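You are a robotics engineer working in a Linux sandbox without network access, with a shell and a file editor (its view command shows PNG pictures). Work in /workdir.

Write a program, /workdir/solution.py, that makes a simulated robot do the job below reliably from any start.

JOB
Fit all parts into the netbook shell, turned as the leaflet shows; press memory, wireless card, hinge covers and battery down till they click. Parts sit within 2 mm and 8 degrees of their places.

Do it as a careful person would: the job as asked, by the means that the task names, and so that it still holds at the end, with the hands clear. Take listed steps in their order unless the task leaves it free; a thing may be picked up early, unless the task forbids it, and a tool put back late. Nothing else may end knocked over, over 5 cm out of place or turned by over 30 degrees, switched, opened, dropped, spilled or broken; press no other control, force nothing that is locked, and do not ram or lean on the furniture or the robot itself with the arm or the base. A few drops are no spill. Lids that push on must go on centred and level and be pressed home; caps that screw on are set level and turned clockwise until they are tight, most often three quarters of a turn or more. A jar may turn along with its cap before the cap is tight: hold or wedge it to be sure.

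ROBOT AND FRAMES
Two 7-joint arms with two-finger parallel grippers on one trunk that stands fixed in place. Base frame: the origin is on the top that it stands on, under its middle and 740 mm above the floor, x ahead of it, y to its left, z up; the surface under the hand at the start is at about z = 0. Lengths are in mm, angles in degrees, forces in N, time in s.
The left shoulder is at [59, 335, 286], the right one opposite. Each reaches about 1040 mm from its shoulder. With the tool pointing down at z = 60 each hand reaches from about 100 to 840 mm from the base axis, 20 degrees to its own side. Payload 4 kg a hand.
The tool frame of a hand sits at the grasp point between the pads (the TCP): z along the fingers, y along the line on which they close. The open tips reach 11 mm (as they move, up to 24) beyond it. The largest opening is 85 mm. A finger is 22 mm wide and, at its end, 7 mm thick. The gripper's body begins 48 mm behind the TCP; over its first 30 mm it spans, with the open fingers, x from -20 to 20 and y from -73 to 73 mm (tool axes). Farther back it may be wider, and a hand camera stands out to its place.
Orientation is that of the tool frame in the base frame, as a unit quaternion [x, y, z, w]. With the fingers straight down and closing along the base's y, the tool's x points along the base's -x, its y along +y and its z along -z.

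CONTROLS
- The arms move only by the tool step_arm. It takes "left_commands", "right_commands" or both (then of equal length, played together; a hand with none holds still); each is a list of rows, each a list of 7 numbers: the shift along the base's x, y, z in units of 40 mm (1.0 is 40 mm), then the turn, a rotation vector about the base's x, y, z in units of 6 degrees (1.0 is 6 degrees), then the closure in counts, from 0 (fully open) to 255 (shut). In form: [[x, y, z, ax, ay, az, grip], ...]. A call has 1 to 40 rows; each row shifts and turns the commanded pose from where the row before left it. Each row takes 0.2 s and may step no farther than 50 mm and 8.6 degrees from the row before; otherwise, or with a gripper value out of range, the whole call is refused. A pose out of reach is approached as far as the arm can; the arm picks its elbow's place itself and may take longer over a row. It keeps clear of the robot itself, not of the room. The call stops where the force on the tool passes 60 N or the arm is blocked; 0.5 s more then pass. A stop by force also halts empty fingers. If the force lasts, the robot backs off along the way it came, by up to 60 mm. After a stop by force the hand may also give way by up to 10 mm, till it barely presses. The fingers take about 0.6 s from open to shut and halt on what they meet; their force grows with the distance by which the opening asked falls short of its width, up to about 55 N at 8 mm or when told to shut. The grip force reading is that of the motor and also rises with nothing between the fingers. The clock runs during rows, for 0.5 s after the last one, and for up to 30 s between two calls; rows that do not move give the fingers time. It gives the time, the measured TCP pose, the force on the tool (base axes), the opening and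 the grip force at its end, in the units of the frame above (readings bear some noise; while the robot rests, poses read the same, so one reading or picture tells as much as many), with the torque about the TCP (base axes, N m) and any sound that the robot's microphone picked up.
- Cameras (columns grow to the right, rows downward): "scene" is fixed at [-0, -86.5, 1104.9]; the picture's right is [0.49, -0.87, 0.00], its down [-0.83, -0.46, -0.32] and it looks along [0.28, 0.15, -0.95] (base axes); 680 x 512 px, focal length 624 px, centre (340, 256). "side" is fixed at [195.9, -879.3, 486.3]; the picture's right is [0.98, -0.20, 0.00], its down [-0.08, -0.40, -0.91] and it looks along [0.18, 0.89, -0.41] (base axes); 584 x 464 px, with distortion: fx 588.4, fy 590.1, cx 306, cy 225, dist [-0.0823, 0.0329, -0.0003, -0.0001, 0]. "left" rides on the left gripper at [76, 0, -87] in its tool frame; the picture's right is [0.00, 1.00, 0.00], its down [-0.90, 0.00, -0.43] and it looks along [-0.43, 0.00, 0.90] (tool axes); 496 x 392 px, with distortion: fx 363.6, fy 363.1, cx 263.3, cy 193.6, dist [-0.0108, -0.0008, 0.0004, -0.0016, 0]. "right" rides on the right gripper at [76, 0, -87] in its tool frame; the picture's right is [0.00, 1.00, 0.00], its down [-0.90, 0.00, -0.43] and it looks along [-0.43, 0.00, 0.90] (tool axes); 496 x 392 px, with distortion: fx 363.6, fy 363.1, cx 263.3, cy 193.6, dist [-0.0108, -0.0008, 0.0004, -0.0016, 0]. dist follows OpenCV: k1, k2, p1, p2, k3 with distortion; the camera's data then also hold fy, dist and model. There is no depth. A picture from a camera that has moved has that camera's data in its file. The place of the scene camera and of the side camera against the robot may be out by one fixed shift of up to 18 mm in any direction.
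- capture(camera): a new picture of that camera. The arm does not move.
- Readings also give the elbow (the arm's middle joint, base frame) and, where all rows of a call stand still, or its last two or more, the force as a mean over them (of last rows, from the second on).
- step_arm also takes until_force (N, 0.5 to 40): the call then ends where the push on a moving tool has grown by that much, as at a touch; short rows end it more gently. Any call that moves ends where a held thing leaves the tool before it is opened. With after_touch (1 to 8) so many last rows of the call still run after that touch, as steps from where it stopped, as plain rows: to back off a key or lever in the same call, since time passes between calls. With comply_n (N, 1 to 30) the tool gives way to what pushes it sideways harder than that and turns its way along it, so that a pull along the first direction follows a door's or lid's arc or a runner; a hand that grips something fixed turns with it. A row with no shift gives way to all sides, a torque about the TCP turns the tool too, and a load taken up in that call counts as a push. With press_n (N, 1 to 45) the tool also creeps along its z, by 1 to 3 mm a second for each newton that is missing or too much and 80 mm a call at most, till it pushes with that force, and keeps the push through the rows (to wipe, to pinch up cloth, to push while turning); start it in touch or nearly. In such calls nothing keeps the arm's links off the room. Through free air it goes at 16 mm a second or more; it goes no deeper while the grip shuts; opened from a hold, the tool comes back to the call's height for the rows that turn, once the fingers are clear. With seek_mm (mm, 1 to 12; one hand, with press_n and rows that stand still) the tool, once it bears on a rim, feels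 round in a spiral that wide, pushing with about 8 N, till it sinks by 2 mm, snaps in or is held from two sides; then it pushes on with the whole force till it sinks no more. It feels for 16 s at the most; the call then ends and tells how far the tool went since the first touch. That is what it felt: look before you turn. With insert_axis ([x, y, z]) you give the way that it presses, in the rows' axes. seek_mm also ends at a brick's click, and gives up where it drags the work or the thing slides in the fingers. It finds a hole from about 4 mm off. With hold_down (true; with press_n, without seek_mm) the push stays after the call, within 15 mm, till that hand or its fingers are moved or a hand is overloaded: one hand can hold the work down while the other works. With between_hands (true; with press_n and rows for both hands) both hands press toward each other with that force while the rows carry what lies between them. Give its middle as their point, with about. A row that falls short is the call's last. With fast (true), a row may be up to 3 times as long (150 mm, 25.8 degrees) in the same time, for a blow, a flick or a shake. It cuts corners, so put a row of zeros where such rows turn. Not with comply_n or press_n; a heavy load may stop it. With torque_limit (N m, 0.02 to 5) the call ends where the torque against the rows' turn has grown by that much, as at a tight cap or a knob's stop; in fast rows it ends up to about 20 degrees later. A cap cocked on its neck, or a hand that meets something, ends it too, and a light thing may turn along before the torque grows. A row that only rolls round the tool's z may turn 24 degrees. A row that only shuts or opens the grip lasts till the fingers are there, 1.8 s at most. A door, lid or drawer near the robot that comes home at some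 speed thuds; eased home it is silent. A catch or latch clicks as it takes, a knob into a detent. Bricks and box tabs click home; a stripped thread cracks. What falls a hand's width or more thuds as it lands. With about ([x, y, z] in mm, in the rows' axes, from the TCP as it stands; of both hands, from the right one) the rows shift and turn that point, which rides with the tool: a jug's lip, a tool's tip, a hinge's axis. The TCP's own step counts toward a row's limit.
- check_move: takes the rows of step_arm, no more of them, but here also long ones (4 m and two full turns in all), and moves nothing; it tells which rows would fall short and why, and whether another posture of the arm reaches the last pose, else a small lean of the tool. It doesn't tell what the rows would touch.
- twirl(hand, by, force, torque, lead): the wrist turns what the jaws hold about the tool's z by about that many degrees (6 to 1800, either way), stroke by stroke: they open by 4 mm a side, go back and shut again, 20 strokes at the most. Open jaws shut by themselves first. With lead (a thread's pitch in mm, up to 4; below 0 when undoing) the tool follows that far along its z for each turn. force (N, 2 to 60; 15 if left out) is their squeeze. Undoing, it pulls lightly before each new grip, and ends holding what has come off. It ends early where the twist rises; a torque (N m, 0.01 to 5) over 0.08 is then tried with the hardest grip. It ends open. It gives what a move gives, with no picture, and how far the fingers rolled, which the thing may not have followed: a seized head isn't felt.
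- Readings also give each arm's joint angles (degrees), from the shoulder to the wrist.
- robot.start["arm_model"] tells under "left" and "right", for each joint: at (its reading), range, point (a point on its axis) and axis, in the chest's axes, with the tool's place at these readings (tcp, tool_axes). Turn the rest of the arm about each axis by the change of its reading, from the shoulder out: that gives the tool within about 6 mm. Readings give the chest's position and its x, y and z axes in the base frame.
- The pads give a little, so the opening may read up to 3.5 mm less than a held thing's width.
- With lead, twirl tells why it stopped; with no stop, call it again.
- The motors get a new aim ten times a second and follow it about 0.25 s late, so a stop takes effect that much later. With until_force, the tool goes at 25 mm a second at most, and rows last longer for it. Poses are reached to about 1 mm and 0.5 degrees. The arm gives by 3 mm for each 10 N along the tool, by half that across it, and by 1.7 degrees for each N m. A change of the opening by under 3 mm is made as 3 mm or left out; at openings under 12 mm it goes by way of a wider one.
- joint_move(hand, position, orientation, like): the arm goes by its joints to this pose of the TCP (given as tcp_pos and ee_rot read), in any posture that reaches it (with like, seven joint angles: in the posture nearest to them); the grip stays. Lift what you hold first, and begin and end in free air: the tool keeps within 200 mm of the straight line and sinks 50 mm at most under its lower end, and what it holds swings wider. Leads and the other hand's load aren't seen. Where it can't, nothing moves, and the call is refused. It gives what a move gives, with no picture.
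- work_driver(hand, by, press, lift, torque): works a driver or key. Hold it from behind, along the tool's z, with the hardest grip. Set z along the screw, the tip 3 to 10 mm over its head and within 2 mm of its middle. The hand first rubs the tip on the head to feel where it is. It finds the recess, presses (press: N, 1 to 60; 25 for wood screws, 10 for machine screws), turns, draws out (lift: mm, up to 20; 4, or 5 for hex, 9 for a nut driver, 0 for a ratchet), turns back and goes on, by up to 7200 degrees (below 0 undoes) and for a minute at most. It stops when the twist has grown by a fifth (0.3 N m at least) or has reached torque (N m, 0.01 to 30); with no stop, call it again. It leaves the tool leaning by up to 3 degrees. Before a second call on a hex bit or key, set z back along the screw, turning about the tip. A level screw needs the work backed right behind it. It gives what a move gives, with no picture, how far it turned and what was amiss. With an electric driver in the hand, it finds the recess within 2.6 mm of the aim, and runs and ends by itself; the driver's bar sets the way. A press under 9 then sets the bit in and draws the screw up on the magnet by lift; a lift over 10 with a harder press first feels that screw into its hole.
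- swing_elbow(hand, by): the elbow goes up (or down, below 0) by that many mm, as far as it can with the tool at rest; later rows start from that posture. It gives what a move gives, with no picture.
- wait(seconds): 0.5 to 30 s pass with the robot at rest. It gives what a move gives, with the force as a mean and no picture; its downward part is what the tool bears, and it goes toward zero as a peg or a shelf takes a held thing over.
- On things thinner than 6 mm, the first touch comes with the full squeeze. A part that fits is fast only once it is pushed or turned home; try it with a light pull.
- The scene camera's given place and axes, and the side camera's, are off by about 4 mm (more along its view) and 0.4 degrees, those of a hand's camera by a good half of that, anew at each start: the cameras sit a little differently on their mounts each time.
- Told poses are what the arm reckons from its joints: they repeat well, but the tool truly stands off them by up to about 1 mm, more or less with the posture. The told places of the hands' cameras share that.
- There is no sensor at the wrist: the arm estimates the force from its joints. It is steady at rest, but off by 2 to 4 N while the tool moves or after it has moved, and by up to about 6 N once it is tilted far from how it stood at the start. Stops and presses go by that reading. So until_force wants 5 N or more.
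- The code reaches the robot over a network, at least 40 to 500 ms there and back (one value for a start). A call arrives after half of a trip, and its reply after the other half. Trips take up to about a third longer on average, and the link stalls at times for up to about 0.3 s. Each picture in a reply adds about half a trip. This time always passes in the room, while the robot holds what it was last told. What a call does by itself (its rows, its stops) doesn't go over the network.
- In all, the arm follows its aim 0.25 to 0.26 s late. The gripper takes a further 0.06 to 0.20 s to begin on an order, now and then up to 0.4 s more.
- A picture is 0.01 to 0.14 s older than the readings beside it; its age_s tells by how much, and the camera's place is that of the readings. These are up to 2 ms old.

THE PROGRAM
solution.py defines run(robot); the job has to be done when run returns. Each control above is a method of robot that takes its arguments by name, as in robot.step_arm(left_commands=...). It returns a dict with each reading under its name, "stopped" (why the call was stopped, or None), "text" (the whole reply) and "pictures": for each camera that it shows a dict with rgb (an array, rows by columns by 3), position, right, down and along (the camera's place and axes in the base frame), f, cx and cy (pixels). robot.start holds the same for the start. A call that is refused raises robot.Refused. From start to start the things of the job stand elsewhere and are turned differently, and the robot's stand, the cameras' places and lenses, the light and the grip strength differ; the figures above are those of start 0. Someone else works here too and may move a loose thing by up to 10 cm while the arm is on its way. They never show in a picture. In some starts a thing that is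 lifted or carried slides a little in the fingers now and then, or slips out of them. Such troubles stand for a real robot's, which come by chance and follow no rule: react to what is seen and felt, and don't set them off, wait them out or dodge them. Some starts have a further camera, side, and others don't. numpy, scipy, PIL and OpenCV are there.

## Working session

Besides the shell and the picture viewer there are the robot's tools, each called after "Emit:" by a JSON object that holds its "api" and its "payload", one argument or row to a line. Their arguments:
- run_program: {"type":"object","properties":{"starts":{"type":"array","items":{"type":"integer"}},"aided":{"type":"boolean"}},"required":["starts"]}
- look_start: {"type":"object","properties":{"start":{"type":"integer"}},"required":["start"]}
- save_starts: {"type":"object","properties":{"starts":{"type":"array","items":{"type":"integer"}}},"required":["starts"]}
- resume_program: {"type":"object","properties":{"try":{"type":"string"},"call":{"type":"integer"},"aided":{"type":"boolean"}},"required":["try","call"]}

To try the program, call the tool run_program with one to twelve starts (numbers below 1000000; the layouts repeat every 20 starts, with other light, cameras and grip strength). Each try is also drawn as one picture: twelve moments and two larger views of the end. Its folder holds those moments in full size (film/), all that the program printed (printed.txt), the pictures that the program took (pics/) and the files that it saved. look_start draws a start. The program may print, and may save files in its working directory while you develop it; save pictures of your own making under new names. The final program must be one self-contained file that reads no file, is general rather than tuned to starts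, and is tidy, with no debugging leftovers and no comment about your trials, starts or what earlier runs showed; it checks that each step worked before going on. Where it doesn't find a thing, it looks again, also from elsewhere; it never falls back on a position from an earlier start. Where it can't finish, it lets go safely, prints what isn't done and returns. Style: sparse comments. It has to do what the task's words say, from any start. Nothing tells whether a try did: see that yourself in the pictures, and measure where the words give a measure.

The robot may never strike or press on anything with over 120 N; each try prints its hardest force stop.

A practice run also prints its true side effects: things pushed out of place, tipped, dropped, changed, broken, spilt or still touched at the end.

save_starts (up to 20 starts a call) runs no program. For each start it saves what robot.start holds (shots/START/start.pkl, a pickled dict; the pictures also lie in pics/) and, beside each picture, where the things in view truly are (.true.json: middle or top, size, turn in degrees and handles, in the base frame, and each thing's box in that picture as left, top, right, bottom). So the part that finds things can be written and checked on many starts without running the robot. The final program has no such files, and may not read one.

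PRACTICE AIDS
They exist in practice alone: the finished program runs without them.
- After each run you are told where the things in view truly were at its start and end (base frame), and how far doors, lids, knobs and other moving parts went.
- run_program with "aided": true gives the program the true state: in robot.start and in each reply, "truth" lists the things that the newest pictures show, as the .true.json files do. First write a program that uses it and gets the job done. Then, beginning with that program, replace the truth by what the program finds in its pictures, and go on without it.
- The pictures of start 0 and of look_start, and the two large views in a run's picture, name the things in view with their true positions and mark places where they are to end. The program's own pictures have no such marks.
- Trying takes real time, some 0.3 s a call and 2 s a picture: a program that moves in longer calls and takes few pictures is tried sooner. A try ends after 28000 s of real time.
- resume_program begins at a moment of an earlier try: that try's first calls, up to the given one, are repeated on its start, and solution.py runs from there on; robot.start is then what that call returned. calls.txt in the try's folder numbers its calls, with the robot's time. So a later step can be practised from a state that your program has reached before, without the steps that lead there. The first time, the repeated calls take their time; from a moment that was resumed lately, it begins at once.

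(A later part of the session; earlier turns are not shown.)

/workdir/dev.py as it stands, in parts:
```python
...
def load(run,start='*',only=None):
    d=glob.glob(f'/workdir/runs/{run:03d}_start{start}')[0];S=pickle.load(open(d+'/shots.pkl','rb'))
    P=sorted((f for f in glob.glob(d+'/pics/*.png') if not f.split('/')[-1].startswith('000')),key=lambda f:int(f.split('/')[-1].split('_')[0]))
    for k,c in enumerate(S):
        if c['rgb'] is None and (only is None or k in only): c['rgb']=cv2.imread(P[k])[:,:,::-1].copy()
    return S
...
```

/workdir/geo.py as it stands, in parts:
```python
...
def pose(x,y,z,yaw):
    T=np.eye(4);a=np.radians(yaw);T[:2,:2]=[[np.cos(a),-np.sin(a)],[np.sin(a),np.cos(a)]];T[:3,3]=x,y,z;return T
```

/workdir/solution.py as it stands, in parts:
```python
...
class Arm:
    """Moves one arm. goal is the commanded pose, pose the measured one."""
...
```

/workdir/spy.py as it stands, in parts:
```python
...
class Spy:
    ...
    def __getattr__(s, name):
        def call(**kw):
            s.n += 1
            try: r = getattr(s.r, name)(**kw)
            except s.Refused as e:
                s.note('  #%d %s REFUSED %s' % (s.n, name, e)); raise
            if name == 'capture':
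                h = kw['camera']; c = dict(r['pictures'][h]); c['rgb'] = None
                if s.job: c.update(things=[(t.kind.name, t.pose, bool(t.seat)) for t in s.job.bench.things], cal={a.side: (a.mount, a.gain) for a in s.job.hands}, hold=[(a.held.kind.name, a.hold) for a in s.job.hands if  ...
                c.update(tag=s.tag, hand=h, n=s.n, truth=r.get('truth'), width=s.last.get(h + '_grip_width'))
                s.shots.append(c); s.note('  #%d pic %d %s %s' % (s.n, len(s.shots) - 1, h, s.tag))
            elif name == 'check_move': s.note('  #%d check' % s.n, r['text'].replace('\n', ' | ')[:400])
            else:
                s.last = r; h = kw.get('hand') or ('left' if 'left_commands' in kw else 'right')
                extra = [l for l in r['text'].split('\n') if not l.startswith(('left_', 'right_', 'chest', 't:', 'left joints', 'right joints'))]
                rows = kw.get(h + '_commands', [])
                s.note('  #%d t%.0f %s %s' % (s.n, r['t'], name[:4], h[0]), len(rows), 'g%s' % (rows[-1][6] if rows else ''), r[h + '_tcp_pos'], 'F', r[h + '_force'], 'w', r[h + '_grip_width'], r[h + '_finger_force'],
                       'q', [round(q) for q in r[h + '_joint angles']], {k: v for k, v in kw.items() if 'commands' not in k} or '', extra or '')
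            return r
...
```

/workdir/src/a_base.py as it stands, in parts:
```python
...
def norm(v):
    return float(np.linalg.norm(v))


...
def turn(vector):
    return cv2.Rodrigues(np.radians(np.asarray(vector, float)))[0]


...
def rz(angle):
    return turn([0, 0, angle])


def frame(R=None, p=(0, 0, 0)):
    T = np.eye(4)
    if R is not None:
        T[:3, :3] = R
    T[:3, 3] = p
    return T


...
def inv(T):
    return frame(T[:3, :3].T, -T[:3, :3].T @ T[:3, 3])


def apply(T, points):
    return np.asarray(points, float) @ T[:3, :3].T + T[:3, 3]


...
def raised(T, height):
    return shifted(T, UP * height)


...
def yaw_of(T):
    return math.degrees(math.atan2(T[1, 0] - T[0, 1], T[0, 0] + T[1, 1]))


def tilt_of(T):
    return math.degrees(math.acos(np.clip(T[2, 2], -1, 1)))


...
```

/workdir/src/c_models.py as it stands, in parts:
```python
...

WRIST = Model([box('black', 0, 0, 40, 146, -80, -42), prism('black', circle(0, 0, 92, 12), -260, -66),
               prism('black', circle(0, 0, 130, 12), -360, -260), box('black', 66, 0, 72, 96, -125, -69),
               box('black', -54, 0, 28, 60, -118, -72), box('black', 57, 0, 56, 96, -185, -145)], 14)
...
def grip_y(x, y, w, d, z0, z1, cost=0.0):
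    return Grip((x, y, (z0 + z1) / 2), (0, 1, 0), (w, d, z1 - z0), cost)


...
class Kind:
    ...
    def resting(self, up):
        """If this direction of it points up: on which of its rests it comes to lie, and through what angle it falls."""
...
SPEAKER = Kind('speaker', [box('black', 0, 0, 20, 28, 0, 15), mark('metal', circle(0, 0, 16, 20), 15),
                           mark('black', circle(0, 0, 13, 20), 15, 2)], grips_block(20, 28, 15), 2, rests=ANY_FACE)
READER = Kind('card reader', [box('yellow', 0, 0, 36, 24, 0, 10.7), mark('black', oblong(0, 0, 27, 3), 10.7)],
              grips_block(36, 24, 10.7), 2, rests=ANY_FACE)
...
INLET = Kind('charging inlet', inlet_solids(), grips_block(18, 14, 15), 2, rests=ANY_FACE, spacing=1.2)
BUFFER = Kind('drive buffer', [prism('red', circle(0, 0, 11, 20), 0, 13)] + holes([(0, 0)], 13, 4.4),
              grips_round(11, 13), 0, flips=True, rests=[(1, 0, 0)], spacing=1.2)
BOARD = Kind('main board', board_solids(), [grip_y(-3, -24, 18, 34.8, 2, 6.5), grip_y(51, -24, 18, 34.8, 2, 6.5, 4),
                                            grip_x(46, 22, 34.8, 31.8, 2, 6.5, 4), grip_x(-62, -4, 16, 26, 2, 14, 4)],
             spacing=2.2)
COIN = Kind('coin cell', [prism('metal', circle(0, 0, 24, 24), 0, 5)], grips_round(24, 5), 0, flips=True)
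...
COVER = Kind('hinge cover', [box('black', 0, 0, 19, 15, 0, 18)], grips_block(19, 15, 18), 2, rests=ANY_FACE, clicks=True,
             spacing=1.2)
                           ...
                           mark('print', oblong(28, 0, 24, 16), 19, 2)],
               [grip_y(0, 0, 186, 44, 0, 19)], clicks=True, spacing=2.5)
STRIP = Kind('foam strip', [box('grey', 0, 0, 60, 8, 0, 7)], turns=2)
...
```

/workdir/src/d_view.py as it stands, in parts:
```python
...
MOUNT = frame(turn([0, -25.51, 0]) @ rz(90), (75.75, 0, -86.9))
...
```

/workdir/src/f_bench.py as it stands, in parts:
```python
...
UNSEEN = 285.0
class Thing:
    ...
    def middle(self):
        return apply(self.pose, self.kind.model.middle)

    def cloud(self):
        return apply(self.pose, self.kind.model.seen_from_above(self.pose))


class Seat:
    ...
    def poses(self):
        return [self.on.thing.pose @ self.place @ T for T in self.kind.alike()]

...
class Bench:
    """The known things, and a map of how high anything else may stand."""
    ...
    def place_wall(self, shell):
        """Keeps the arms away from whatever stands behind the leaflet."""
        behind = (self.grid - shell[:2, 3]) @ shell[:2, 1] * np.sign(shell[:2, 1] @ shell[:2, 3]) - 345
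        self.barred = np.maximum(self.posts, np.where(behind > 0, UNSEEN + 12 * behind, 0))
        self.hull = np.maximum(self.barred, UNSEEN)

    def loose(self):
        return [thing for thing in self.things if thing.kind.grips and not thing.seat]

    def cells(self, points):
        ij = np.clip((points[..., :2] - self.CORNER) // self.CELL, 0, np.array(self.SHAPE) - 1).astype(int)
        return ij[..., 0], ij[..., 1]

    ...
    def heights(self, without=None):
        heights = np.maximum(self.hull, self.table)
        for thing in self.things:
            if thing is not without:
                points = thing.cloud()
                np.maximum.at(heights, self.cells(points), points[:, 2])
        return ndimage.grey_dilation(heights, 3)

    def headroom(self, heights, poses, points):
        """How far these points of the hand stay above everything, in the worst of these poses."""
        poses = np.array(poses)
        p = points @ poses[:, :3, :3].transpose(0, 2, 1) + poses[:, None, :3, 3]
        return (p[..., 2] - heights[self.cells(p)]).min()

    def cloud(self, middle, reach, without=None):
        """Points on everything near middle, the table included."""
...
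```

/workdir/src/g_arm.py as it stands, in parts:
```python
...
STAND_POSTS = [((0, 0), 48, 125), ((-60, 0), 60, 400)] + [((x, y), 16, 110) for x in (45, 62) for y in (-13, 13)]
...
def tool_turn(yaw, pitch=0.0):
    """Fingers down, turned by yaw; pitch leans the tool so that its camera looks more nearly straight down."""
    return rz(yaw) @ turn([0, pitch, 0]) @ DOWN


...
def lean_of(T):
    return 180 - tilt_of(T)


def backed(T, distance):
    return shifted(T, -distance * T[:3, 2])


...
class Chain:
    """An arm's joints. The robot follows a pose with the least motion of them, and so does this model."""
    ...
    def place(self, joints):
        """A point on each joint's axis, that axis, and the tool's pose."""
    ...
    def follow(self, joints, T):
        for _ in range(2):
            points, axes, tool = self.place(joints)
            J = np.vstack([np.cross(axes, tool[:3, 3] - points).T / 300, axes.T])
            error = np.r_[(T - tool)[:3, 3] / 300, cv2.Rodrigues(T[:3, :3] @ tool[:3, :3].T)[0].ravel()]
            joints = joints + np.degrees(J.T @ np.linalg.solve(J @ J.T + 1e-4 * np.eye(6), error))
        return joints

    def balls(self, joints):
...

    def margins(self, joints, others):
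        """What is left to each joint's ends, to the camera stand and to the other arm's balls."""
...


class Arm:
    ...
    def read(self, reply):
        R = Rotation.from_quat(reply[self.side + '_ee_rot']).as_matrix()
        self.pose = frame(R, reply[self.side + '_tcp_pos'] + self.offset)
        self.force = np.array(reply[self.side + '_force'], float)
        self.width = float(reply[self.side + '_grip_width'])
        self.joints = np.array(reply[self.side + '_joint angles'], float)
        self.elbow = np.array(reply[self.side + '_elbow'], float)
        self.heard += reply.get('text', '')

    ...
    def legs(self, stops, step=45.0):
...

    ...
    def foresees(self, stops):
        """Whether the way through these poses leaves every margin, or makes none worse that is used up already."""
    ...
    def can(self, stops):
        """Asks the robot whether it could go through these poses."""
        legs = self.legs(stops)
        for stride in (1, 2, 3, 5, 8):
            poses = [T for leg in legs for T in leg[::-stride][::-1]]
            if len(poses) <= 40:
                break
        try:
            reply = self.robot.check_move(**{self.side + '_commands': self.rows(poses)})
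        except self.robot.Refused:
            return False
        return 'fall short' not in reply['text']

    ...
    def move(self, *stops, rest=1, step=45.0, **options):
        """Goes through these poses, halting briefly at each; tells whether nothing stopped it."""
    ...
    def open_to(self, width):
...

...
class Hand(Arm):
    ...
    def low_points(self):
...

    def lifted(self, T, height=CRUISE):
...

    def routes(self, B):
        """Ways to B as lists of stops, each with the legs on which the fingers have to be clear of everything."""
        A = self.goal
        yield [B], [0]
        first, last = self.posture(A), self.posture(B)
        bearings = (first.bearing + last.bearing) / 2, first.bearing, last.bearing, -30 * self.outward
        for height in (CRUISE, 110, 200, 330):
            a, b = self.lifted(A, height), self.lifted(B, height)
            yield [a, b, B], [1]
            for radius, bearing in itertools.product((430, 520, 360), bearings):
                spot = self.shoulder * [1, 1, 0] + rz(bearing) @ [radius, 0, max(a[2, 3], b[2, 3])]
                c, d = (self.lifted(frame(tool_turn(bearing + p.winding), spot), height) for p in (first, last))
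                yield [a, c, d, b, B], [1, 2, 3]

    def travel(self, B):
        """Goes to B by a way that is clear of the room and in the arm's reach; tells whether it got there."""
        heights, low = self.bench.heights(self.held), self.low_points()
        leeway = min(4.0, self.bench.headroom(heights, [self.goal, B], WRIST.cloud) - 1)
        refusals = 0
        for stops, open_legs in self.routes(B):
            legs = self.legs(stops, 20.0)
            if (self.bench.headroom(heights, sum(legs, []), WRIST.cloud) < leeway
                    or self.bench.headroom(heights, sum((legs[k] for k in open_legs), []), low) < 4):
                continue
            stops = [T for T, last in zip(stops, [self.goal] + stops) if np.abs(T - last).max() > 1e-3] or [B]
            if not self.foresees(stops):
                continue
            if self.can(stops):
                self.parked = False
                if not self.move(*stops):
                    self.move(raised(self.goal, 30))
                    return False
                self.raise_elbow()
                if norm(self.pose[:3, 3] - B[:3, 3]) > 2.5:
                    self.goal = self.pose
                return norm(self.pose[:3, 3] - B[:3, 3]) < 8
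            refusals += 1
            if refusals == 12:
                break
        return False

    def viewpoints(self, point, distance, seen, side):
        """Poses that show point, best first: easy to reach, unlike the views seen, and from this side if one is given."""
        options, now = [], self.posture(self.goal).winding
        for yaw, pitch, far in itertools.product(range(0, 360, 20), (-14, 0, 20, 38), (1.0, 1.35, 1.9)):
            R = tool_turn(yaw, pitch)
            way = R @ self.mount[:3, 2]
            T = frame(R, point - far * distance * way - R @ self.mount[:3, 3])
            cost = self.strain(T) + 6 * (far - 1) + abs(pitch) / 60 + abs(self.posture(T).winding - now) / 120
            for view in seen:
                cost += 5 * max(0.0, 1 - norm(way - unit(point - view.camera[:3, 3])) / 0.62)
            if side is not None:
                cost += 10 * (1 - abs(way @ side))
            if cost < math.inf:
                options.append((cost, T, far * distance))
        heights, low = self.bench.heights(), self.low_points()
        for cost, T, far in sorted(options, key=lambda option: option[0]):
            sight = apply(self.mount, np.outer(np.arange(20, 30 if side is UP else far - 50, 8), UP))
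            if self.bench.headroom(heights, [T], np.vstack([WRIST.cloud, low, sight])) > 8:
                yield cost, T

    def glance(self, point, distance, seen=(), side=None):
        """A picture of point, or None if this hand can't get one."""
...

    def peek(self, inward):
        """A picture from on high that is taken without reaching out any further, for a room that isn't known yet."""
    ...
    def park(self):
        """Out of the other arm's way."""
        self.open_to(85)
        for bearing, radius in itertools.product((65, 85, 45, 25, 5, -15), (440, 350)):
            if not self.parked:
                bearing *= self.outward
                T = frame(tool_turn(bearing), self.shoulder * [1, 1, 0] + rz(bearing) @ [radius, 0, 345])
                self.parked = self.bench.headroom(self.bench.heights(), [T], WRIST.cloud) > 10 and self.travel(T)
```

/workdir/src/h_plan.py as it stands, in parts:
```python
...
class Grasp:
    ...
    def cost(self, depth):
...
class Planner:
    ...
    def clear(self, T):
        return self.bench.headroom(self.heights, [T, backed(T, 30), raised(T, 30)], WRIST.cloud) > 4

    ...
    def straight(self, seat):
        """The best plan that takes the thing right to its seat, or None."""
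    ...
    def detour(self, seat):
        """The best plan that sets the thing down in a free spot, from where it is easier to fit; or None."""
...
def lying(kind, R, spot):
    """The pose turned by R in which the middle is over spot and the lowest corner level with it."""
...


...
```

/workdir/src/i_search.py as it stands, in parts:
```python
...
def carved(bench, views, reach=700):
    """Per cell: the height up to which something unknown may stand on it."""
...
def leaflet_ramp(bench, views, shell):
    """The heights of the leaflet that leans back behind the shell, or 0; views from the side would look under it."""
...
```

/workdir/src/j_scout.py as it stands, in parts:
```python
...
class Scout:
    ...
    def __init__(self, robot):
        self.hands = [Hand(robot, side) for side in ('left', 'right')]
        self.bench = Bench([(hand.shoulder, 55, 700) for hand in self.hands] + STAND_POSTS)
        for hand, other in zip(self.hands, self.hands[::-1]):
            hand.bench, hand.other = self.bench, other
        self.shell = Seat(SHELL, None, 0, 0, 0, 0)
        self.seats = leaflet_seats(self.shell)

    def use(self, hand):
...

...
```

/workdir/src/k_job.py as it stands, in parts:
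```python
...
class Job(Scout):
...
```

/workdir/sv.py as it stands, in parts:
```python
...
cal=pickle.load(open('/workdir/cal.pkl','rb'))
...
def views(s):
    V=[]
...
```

```bash
cd /workdir && sed -i 's/tool_turn(bearing + p.winding)/tool_turn(bearing + p.winding + 180)/; s/frame(tool_turn(bearing), self.shoulder/frame(tool_turn(bearing + 180), self.shoulder/' src/g_arm.py && cat > fake.py <<'E'
from sv import *
import dev
dev.note=lambda *a:None;dev.tag=lambda t:None
KINDS={k.name:k for k in globals().values() if isinstance(k,Kind)}
class Fake:
    class Refused(Exception): pass
    def __init__(s,st):
        s.start=pickle.load(open(f'/workdir/shots/{st}/start.pkl','rb'));s.ch={h:Chain(s.start,h) for h in('left','right')}
        s.q={h:np.array(s.start[h+'_joint angles']) for h in s.ch};s.T={h:s.ch[h].place(s.q[h])[2] for h in s.ch};s.t=0;s.lo=np.full(7,999.);s.hi=-s.lo;s.w={h:85.2 for h in s.ch}
    def reply(s):
        r={'stopped':None,'text':''}
        for h in s.ch:
            P,A,T=s.ch[h].place(s.q[h]);r.update({h+'_tcp_pos':T[:3,3],h+'_ee_rot':Rotation.from_matrix(T[:3,:3]).as_quat(),h+'_force':[0,0,0],h+'_grip_width':s.w[h],h+'_joint angles':s.q[h],h+'_elbow':P[3]})
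        return r
    def check_move(s,**k): s.t+=.4;return {'text':'ok'}
    def step_arm(s,**k):
        h='left' if 'left_commands' in k else 'right';s.t+=.9
        for r in k[h+'_commands']:
            r=np.array(r);assert norm(r[:3])*40<=50 and norm(r[3:6])*6<=8.6,r
            s.T[h]=frame(turn(r[3:6]*6)@s.T[h][:3,:3],s.T[h][:3,3]+r[:3]*40);s.q[h]=s.ch[h].follow(s.q[h],s.T[h]);s.t+=.2;s.lo=np.minimum(s.lo,s.q[h]);s.hi=np.maximum(s.hi,s.q[h]);s.w[h]=85.2-r[6]/3
        return s.reply()
    def swing_elbow(s,hand,by):
        c=s.ch[hand];q=s.q[hand];z0=c.place(q)[0][3,2];s.t+=1.5
        for it in range(60):
            P,A,T=c.place(q);n=np.linalg.svd(np.vstack([np.cross(A,T[:3,3]-P).T/300,A.T]))[2][-1]
            q2=max((c.follow(q+d*3*n,s.T[hand]) for d in(-1,1)),key=lambda q:c.place(q)[0][3,2]);z=c.place(q2)[0][3,2]
            if z<=P[3,2] or z>z0+by or np.abs(q2).max()>174: break
            q=q2
        s.q[hand]=q;return s.reply()
def setup(st):
    r=Fake(st);j=Job(r);b=j.bench
    hull,b.table,th=pickle.load(open(f'/workdir/v/bench{st}.pkl','rb'))
    b.things=[Thing(KINDS[n],T) for n,T in th];j.shell.thing=b.things[0];b.place_wall(b.things[0].pose);b.hull=np.maximum(b.barred,hull)
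    for h in j.hands: h.look=lambda h=h:type('V',(),{'camera':h.pose@MOUNT,'side':h.side})()
    return r,j
E
cat > s11.py <<'E'
from sv import *
import dev
dev.note=lambda *a:None
KINDS={k.name:k for k in globals().values() if isinstance(k,Kind)}
def work(s):
    V=views(s);b=Bench([]);S=cal[s][1][0];b.things=[Thing(KINDS[n],T) for n,T in pickle.load(open(f'v/det{s}.pkl','rb'))[0]]
    if s<10 and s not in(1,3,7): b.things=[Thing(KINDS[n],T) for n,T in pickle.load(open(f'runs/013_start{s}/bench.pkl','rb'))[2]]
    ramp=leaflet_ramp(b,V,S);hull=np.where(ramp>0,ramp,carved(b,V))
    pickle.dump((hull,0.,[(t.kind.name,t.pose) for t in b.things]),open(f'v/bench{s}.pkl','wb'))
import multiprocessing as mp
with mp.Pool(2) as p: p.map(work,range(20))
E
cat > t3.py <<'E'
from fake import *
def work(st):
    r,j=setup(st);b=j.bench;out=[];t0=time.time();cost=[]
    for t in b.loose():
        if t.kind in(BUFFER,INLET,COVER,READER,SPEAKER) and 10<tilt_of(t.pose) and '-r' in sys.argv: t.pose=lying(t.kind,rz(yaw_of(t.pose)),t.middle*[1,1,0]+[0,0,t.cloud()[:,2].min()])
    def look(p,d,goal=None):
        V=[]
        for k in range(2):
            v=j.glance(p,d,V,goal=goal)
            if v is None or norm(v.camera[:3,3]-p)>d*1.4: out.append('view? %s'%p.round())
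            if v:V.append(v)
    for seat in j.seats:
        goal=seat.poses()[0][:3,3];th=min((t for t in b.loose() if t.kind is seat.kind),key=lambda t:norm(t.middle-goal));banned=set();n=0
        for it in range(6):
            look(th.middle,150+th.kind.model.radius,goal)
            P=Planner(b,j.hands,th,banned);p=P.straight(seat) or P.detour(seat)
            if not p: out.append('NONE %s %s t%.0f'%(seat.kind.name,th.middle.round(),tilt_of(th.pose)));break
            h=j.use(p.hand);h.open_to(p.width+2*p.spare);tool=th.pose@p.grasp
            if not h.other.parked: out.append('nopark')
            if not h.travel(h.lifted(backed(tool,30),th.middle[2]+22)) or not h.foresees([tool,raised(tool,30)]): out.append('barred '+seat.kind.name);banned.add((h.side,p.family));continue
            h.move(tool);h.held,h.hold=th,inv(p.grasp);h.move(h.lifted(tool));end=p.target@p.grasp
            ok=h.travel(h.lifted(end))
            if ok: h.move(end)
            h.held=None;h.move(h.lifted(h.goal))
            if not ok: out.append('nocarry '+seat.kind.name);banned.add((h.side,p.family));continue
            cost.append(p.cost)
            if p.seat:break
            n+=1;c=apply(p.target,th.kind.model.middle);up=p.target[2,:3];rest,fall=th.kind.resting(up)
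            th.pose=lying(th.kind,rz(yaw_of(p.target)) if rest[2]>.9 and up[2]>0 else p.target[:3,:3],c*[1,1,0]+[0,0,apply(p.target,th.kind.model.corners)[:,2].min()])
        if n: out.append('%s x%d'%(seat.kind.name.split()[-1],n))
        th.pose=seat.poses()[0];th.seat=seat;seat.thing=th;look(th.middle,150+th.kind.model.radius)
    return '%d t%.0f cpu%.0f q5 %.0f q6 %.0f maxcost %.0f: '%(st,r.t,time.time()-t0,max(-r.lo[4],r.hi[4]),r.lo[5],max(cost))+'; '.join(out)
import multiprocessing as mp
with mp.Pool(2) as p:
    for o in p.imap(work,[int(a) for a in sys.argv[1:] if a[0]!='-'] or range(20)): print(o,flush=True)
E
export OMP_NUM_THREADS=1 OPENBLAS_NUM_THREADS=1; time python3 s11.py; time python3 t3.py -r 0 1 2 3
```

```text
0 t728 cpu20 q5 61 q6 16 maxcost 10: speaker x1; buffer x1; barred coin cell; hinge x1; cover x1
1 t594 cpu15 q5 59 q6 16 maxcost 8: barred main board; barred main board
2 t655 cpu21 q5 69 q6 12 maxcost 7: buffer x1; barred coin cell; barred coin cell; barred coin cell; barred coin cell
3 t631 cpu13 q5 49 q6 15 maxcost 8: 
real	0m37.799s
user	1m4.325s
sys	0m2.503s

real	0m37.149s
user	1m7.438s
sys	0m0.322s
```

```bash
cd /workdir && cat >> fake.py <<'E'
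FAILS=collections.Counter()
_f=Arm.foresees
def foresees(self,stops):
    joints, others = self.joints, self.other.chain.balls(self.other.joints)[4:]
    least = np.minimum(0, self.chain.margins(joints, others) - 2)
    for T in sum(self.legs(stops), []):
        joints = self.chain.follow(joints, T);m=self.chain.margins(joints, others)-least
        if (m<0).any(): FAILS[(['q%dlo'%k for k in range(1,8)]+['q%dhi'%k for k in range(1,8)]+['stand','other'])[m.argmin()]]+=1;return False
    return True
Arm.foresees=foresees
E
sed -i "s/h=j.use(p.hand);h.open_to/h=j.use(p.hand);FAILS.clear();h.open_to/; s/out.append('barred '+seat.kind.name)/out.append('barred %s %s %s %s q%s'%(seat.kind.name,h.side[0],dict(FAILS),np.round(h.posture(tool)[:5]),h.joints.round()))/; s/out.append('nocarry '+seat.kind.name)/out.append('nocarry %s %s'%(seat.kind.name,dict(FAILS)))/" t3.py; export OMP_NUM_THREADS=1 OPENBLAS_NUM_THREADS=1; python3 t3.py -r 0 1 2 | tr ';' '\n' | cut -c1-200
```

```text
0 t728 cpu19 q5 61 q6 16 maxcost 10: speaker x1
 buffer x1
 barred coin cell r {} [668.  78.   0.  67.  23.] q[ 79.  56.  18.  63. -32.  62. -94.]
 hinge x1
 cover x1
1 t594 cpu15 q5 59 q6 16 maxcost 8: barred main board r {'other': 52} [570.  50.   1.  58. -24.] q[ 35.  41. -24.  83.  18.  60.  -3.]
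 barred main board r {'other': 47} [570.  50.   1.  58. 156.] q[63. 38.  1. 88. 15. 58. 69.]
2 t655 cpu21 q5 69 q6 12 maxcost 7: buffer x1
 barred coin cell r {} [668.  78.   0.  67.  12.] q[ 76.  55.  11.  63. -26.  60. -97.]
 barred coin cell r {} [668.  78.   0.  67.  27.] q[72. 46. -9. 88. 12. 27. -7.]
 barred coin cell r {} [668.  78.   0.  67.  -3.] q[ 76.  55.  12.  63. -27.  60. -97.]
 barred coin cell r {} [668.  78.   0.  67. -18.] q[73. 46. -8. 88. 11. 27. -6.]
```

```bash
cd /workdir && python3 - <<'E'
def sub(f,a,b,n=1):
    s=open(f).read(); assert a in s,(f,a); open(f,'w').write(s.replace(a,b) if n==0 else s.replace(a,b,n))
sub('src/g_arm.py',"itertools.product((65, 85, 45, 25, 5, -15), (440, 350))","itertools.product((70, 90, 110, 50, 130, 30), (420, 350))")
sub('src/j_scout.py',"""        self.bench = Bench([(hand.shoulder, 55, 700) for hand in self.hands] + STAND_POSTS)
""","""        cameras = [picture['position'] for name, picture in robot.start['pictures'].items() if name == 'side']
        self.bench = Bench([(hand.shoulder, 55, 700) for hand in self.hands] + STAND_POSTS
                           + [(place, 50, place[2] + 50) for place in cameras])
""")
E
cat > t4.py <<'E'
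from fake import *
r,j=setup(2);b=j.bench;seat=j.seats[9];j.seats[8].thing=Thing(BOARD,j.seats[8].poses()[0]);th=[t for t in b.loose() if t.kind is COIN][0]
l,h=j.hands;l.park();P=Planner(b,[h],th,set());p=P.straight(seat);tool=th.pose@p.grasp;h.open_to(p.width+8);B=h.lifted(backed(tool,30),th.middle[2]+22)
H=b.heights();print(B[:3,3],lean_of(B),b.headroom(H,[B],WRIST.cloud),b.headroom(H,[B],h.low_points()),b.headroom(H,[tool],WRIST.cloud))
for stops,ol in itertools.islice(h.routes(B),8):
    legs=h.legs(stops,20.);print([(round(b.headroom(H,x,WRIST.cloud)),round(b.headroom(H,x,h.low_points()))) for x in legs])
i,k=b.cells(th.middle);print(H[i-30:i+6:2,k-10:k+11:2].astype(int))
E
python3 t4.py
```

```text
[195.79 315.43  68.02] 3.152032400066673e-05 87.16464488864459 25.598245969269602 57.164644888649136
[(-80, -118)]
[(12, -53), (-80, -118), (87, 26)]
[(12, -53), (12, -53), (277, 213), (87, 26), (87, 26)]
[(12, -53), (12, -53), (12, -53), (-30, -69), (87, 26)]
[(12, -53), (12, -53), (269, 204), (87, 26), (87, 26)]
[(12, -53), (12, -53), (277, 213), (87, 26), (87, 26)]
[(12, -53), (12, -53), (136, 133), (87, 26), (87, 26)]
[(12, -53), (12, -53), (12, -53), (-80, -121), (87, 26)]
[[  0 700 700 700 700 700 700 700 700 700 700]
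 [  0 700 700 700 700 700 700 700 700 700 700]
 [  0 700 700 700 700 700 700 700 700 700 700]
 [  0 700 700 700 700 700 700 700 700 700 700]
 [  0   0 700 700 700 700 700 700 700 700 700]
 [  0   0 700 700 700 700 700 700 700 700 700]
 [  0   0   0 700 700 700 700 700 700 700 700]
 [  0   0   0   0   0 700 700 700 700 700   0]
 [  0   0   0   0   0   0   0   0   0   0   0]
 [  0   0   0   0   0   0   0   0   0   0   0]
 [  0   0   0   0   0   0   0   0   0   0   0]
 [  0   0   0   0   0   0   0   0   0   0   0]
 [ 22   8   8   8   8   8   8   8   8   8   0]
 [ 22  22   8   8  18  18  18   8   8   8   0]
 [ 22  22   8  18  18  18  18   8   8   0   0]
 [ 22  22   8  18  18  18  18   8   8   0   0]
 [ 22   8   8  18  18  18  18   8   8   0   0]
 [  8   8   8   8   8   8   8   8   8   0   0]]
```

```bash
cd /workdir && python3 - <<'E'
s=open('t3.py').read()
s=s.replace("            if not h.travel(h.lifted(backed","""            if '-d' in sys.argv and th.kind is COIN:
                H=b.heights();B=h.lifted(backed(tool,30),th.middle[2]+22);print(h.side,h.goal[:3,3],B[:3,3],b.headroom(H,[B],WRIST.cloud))
                for stops,ol in itertools.islice(h.routes(B),4): print([(round(b.headroom(H,x,WRIST.cloud)),round(b.headroom(H,x,h.low_points()))) for x in h.legs(stops,20.)])
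            if not h.travel(h.lifted(backed""")
open('t3d.py','w').write(s)
E
python3 t3d.py -r -d 2 | cut -c1-200 | head -16
```

```text
2 t656 cpu22 q5 69 q6 12 maxcost 7: buffer x1; barred coin cell r {} [668.  78.   0.  67.  12.] q[ 76.  55.  11.  63. -26.  60. -97.]; barred coin cell r {} [668.  78.   0.  67.  27.] q[72. 46. -9. 88
right [204.83 307.85  79.32] [195.79 315.43  70.22] 93.33142242720255
[(90, -570)]
[(98, 36), (90, -570), (93, -570)]
[(98, 36), (90, 27), (93, 28), (91, -582), (93, -570)]
[(98, 36), (90, 27), (93, 28), (91, -570), (93, -570)]
right [191.38 290.4   75.16] [195.79 315.43  70.22] 93.3314224085417
[(-587, -579)]
[(94, 36), (-587, -579), (93, -579)]
[(94, 36), (87, 23), (89, 24), (-560, -579), (93, -579)]
[(94, 36), (87, 23), (89, 24), (-560, -579), (93, -579)]
right [204.83 307.85  79.32] [195.79 315.43  70.22] 93.33142194190759
[(91, -579)]
[(98, 36), (91, -579), (93, -579)]
[(98, 36), (90, 27), (93, 28), (91, -579), (93, -579)]
[(98, 36), (90, 27), (93, 28), (90, -579), (93, -579)]
```

```bash
cd /workdir && sed -i "s/WRIST = Model(\[box('black', 0, 0, 40, 146, -80, -42)/WRIST = Model([box('black', 0, 0, 44, 160, -80, -42)/" src/c_models.py && export OMP_NUM_THREADS=1 OPENBLAS_NUM_THREADS=1; time python3 t3.py -r | cut -c1-420
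```

```text
Still running in the background as job /tmp/bash_jobs.1000/75b0496c7cbb (pid 4691).
```

```bash
cd /workdir && cat /tmp/bash_jobs.1000/75b0496c7cbb/stdout /tmp/bash_jobs.1000/75b0496c7cbb/stderr | cut -c1-400; ps aux --sort=-%cpu | head -5 | cut -c1-150
```

```text
USER       PID %CPU %MEM    VSZ   RSS TTY      STAT START   TIME COMMAND
root         1  0.4  0.3  65996 13720 ?        S<Ll 01:50   0:53 /process_api --firecracker-init --addr 0.0.0.0:2024 --max-ws-buffer-size 32768 --bloc
root       675  0.4  0.0      0     0 ?        I    01:50   0:50 [kdamond.0]
```

```bash
cd /workdir && pkill -f t3.py; sleep 1; cat /tmp/bash_jobs.1000/75b0496c7cbb/stdout | cut -c1-400
```

```text
0 t718 cpu18 q5 61 q6 16 maxcost 10: speaker x1; buffer x1; hinge x1; cover x1
1 t813 cpu722 q5 77 q6 16 maxcost 9: nopark; nopark; nopark; nopark; nopark; nopark; nopark; nopark; nopark; barred main board r {'other': 46} [570.  50.   1.  58. -24.] q[-41.  18.  42.  82. -12.  85.  13.]; nopark; barred memory module r {'other': 53} [309.  48.  -0.  17. -93.] q[-41.  18.  42.  82. -12.  85.  13.]; nopark; barred memory module r {'other': 53} [309.  48.  -0.  17.  87.] q[-41.  
2 t632 cpu17 q5 72 q6 13 maxcost 7: buffer x1
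3 t635 cpu15 q5 49 q6 15 maxcost 8: 
4 t650 cpu16 q5 71 q6 16 maxcost 7: buffer x1; hinge x1
5 t621 cpu15 q5 53 q6 13 maxcost 13: barred hinge r {'q6lo': 1} [312.  18. -76.  25.  16.] q[ 38.  32.  25. 133.  44.  16.  48.]; hinge x1; NONE battery [136. -39.   9.] t0
6 t606 cpu14 q5 56 q6 18 maxcost 8: NONE hinge [ 501. -463.   15.] t16
7 t630 cpu14 q5 58 q6 12 maxcost 8: NONE hinge cover [ 103. -265.    8.] t0
8 t615 cpu16 q5 55 q6 23 maxcost 5: 
9 t577 cpu13 q5 50 q6 16 maxcost 8: 
10 t572 cpu14 q5 56 q6 17 maxcost 6: NONE hinge [ 429. -416.   14.] t15
11 t570 cpu14 q5 58 q6 16 maxcost 10: 
```

```bash
cd /workdir && python3 - <<'E'
def sub(f,a,b,n=1):
    s=open(f).read(); assert a in s,(f,a); open(f,'w').write(s.replace(a,b) if n==0 else s.replace(a,b,n))
sub('src/f_bench.py','''        """How far these points of the hand stay above everything, in the worst of these poses."""''','''        """Per pose: how far these points of the hand stay above everything."""''')
sub('src/f_bench.py',"heights[self.cells(p)]).min()","heights[self.cells(p)]).min(1)")
sub('src/h_plan.py',"WRIST.cloud) > 4","WRIST.cloud).min() > 4")
sub('src/g_arm.py','''        leeway = min(4.0, self.bench.headroom(heights, [self.goal, B], WRIST.cloud) - 1)
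        refusals = 0
        for stops, open_legs in self.routes(B):
            legs = self.legs(stops, 20.0)
            if (self.bench.headroom(heights, sum(legs, []), WRIST.cloud) < leeway
                    or self.bench.headroom(heights, sum((legs[k] for k in open_legs), []), low) < 4):
                continue
''','''        refusals = 0
        for stops, open_legs in self.routes(B):
            legs = self.legs(stops, 20.0)
            if not (self.clears(heights, sum((legs[k] for k in open_legs), []), low)
                    and self.clears(heights, [self.goal] + sum(legs, []), WRIST.cloud, True)):
                continue
''')
sub('src/g_arm.py','''    def travel(self, B):''','''    def clears(self, heights, poses, points, may_escape=False):
        """Whether these points stay clear of the room; where they aren't at first, they may only get clearer."""
        room = self.bench.headroom(heights, poses, points)
        if may_escape or apply(poses[0], points)[:, 2].min() > UNSEEN:
            return (room >= np.minimum(2, np.maximum.accumulate(room) - 12)).all() and room[-1] > 0
        return room.min() > 4

    def travel(self, B):''')
sub('src/g_arm.py',"np.vstack([WRIST.cloud, low, sight])) > 8","np.vstack([WRIST.cloud, low, sight]))[0] > 8")
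sub('src/g_arm.py',"[T], WRIST.cloud) > 10","[T], WRIST.cloud)[0] > 10")
sub('src/c_models.py',"[grip_y(0, 0, 186, 44, 0, 19)], clicks","[grip_y(x, 0, 30, 44, 0, 19, abs(x) / 10) for x in (0, 25, -25, 50, -50)], clicks")
sub('fake.py',"    for h in j.hands: h.look=","    for h in j.hands: h.look=")
sub('fake.py',"    return r,j","    for h in j.hands: h.peek(20)\n    return r,j")
sub('t3.py',"    for seat in j.seats:\n","    for seat in j.seats:\n        if time.time()-t0>100: out.append('TIMEOUT');break\n")
sub('t3.py',"print(o,flush=True)","print(o[:420],flush=True)")
E
export OMP_NUM_THREADS=1 OPENBLAS_NUM_THREADS=1; timeout 500 python3 t3.py -r 1 5 12 13 14 15 16 17 18 19
```

```text
1 t307 cpu105 q5 59 q6 18 maxcost 9: nopark; nopark; nopark; nopark; nopark; nopark; nopark; nopark; nopark; barred main board r {'other': 49} [570.  50.   1.  58. -24.] q[ 42.  44.  12.  77. -21.  70. -44.]; nopark; barred main board r {'other': 53} [570.  50.   1.  58. 156.] q[ 70.  26.  19. 112.   6.  27. -40.]; TIMEOUT
5 t669 cpu17 q5 54 q6 13 maxcost 13: barred hinge r {'q6lo': 1} [312.  18. -76.  25.  16.] q[ 38.  32.  24. 133.  44.  16.  48.]; hinge x1; nocarry battery {'q6hi': 12}; NONE battery [136. -39.   9.] t0multiprocessing.pool.RemoteTraceback: 
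"""
Traceback (most recent call last):
  File "/workdir/t3.py", line 33, in work
    return '%d t%.0f cpu%.0f q5 %.0f q6 %.0f maxcost %.0f: '%(st,r.t,time.time()-t0,max(-r.lo[4],r.hi[4]),r.lo[5],max(cost))+'; '.join(out)
                                                                                                                  ~~~^^^^^^
ValueError: max() iterable argument is empty
"""

The above exception was the direct cause of the following exception:

Traceback (most recent call last):
  File "/workdir/t3.py", line 36, in <module>
    for o in p.imap(work,[int(a) for a in sys.argv[1:] if a[0]!='-'] or range(20)): print(o[:420],flush=True)
             ~~~~~~^^^^^^^^^^^^^^^^^^^^^^^^^^^^^^^^^^^^^^^^^^^^^^^^^^^^^^^^^^^^^^^
ValueError: max() iterable argument is empty
```

```bash
cd /workdir && cat > t4.py <<'E'
from fake import *
for st in (1,12):
    r,j=setup(st);b=j.bench;H=b.heights()
    print(st,b.things[0].pose[:3,3],r.start['pictures'].get('side',{}).get('position'))
    for h in j.hands:
        print(h.side,h.pose[:3,3],h.joints,b.headroom(H,[h.goal],WRIST.cloud),b.headroom(H,[h.goal],h.low_points()))
        for bearing in (70,90,110,50,130,30):
            bearing*=h.outward;T=frame(tool_turn(bearing+180),h.shoulder*[1,1,0]+rz(bearing)@[420,0,345]);FAILS.clear()
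            a=b.headroom(H,[T],WRIST.cloud)[0];print('  ',bearing,round(a),round(b.headroom(H,[T],h.low_points())[0]),end=' ')
            if a>10:
                ok=h.travel(T);print(ok,dict(FAILS),end='')
                if ok: break
        print()
E
timeout 300 python3 t4.py
```

```text
1 [ 531.86 -245.11    7.73] [  862.9 -1157.4   374.8]
left [333.19 162.25 396.96] [  91.51   17.47   77.75   83.06   -9.    101.87 -137.78] [433.27] [383.7]
   70 -2714 -1995    90 -1660 -1166    110 31 49 False {}   50 -3088 -2129    130 102 49 False {}   30 -3000 -2158 
right [ 305.8  -537.96  396.74] [ -18.42    9.02   21.91   81.82    1.77  100.62 -154.7 ] [417.82] [383.7]
   -70 387 334 True {}
12 [353.02   0.46   7.4 ] [-1137.4 -1658.    830.9]
left [340.41 178.33 396.82] [  54.07    8.76   26.54   82.36    1.28  100.62 -154.08] [410.4] [375.7]
   70 102 49 True {}
right [ 358.09 -364.05  396.78] [ 142.59   -6.53  143.98   85.63    7.76  100.44 -160.95] [148.27] [99.85]
   -70 102 49 True {}
```

```bash
cd /workdir && ls && wc -l src/*.py && cat mk.sh
```

```text
X18.pkl
__pycache__
body.py
body_close.py
body_survey.py
body_thin.py
cal.pkl
col.npy
coln.npy
dev.py
ex.py
fake.py
gains.pkl
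geo.py
k1.py
k2.py
k3.py
kin.py
lg.py
m2.py
m3.py
m4.py
m5.py
m6.py
m7.py
m_shell.py
mk.sh
mounts.pkl
old
par_shell.pkl
par_shell2.pkl
pics
runs
s1.py
s10.py
s11.py
s2.py
s3.py
s4.py
s5.py
s6.py
s7.py
s8.py
s9.py
shots
solution.py
spy.py
src
start0
sv.py
t1.py
t2.py
t3.py
t3d.py
t4.py
v
  219 src/a_base.py
   45 src/b_stuff.py
  202 src/c_models.py
  199 src/d_view.py
  124 src/f_bench.py
  378 src/g_arm.py
  214 src/h_plan.py
   94 src/i_find.py
  212 src/i_search.py
  134 src/j_scout.py
  214 src/k_job.py
 2035 total
#!/bin/bash
cd /workdir; cat src/*.py spy.py ${1:-body.py} > solution.py; python3 -m py_compile solution.py
```

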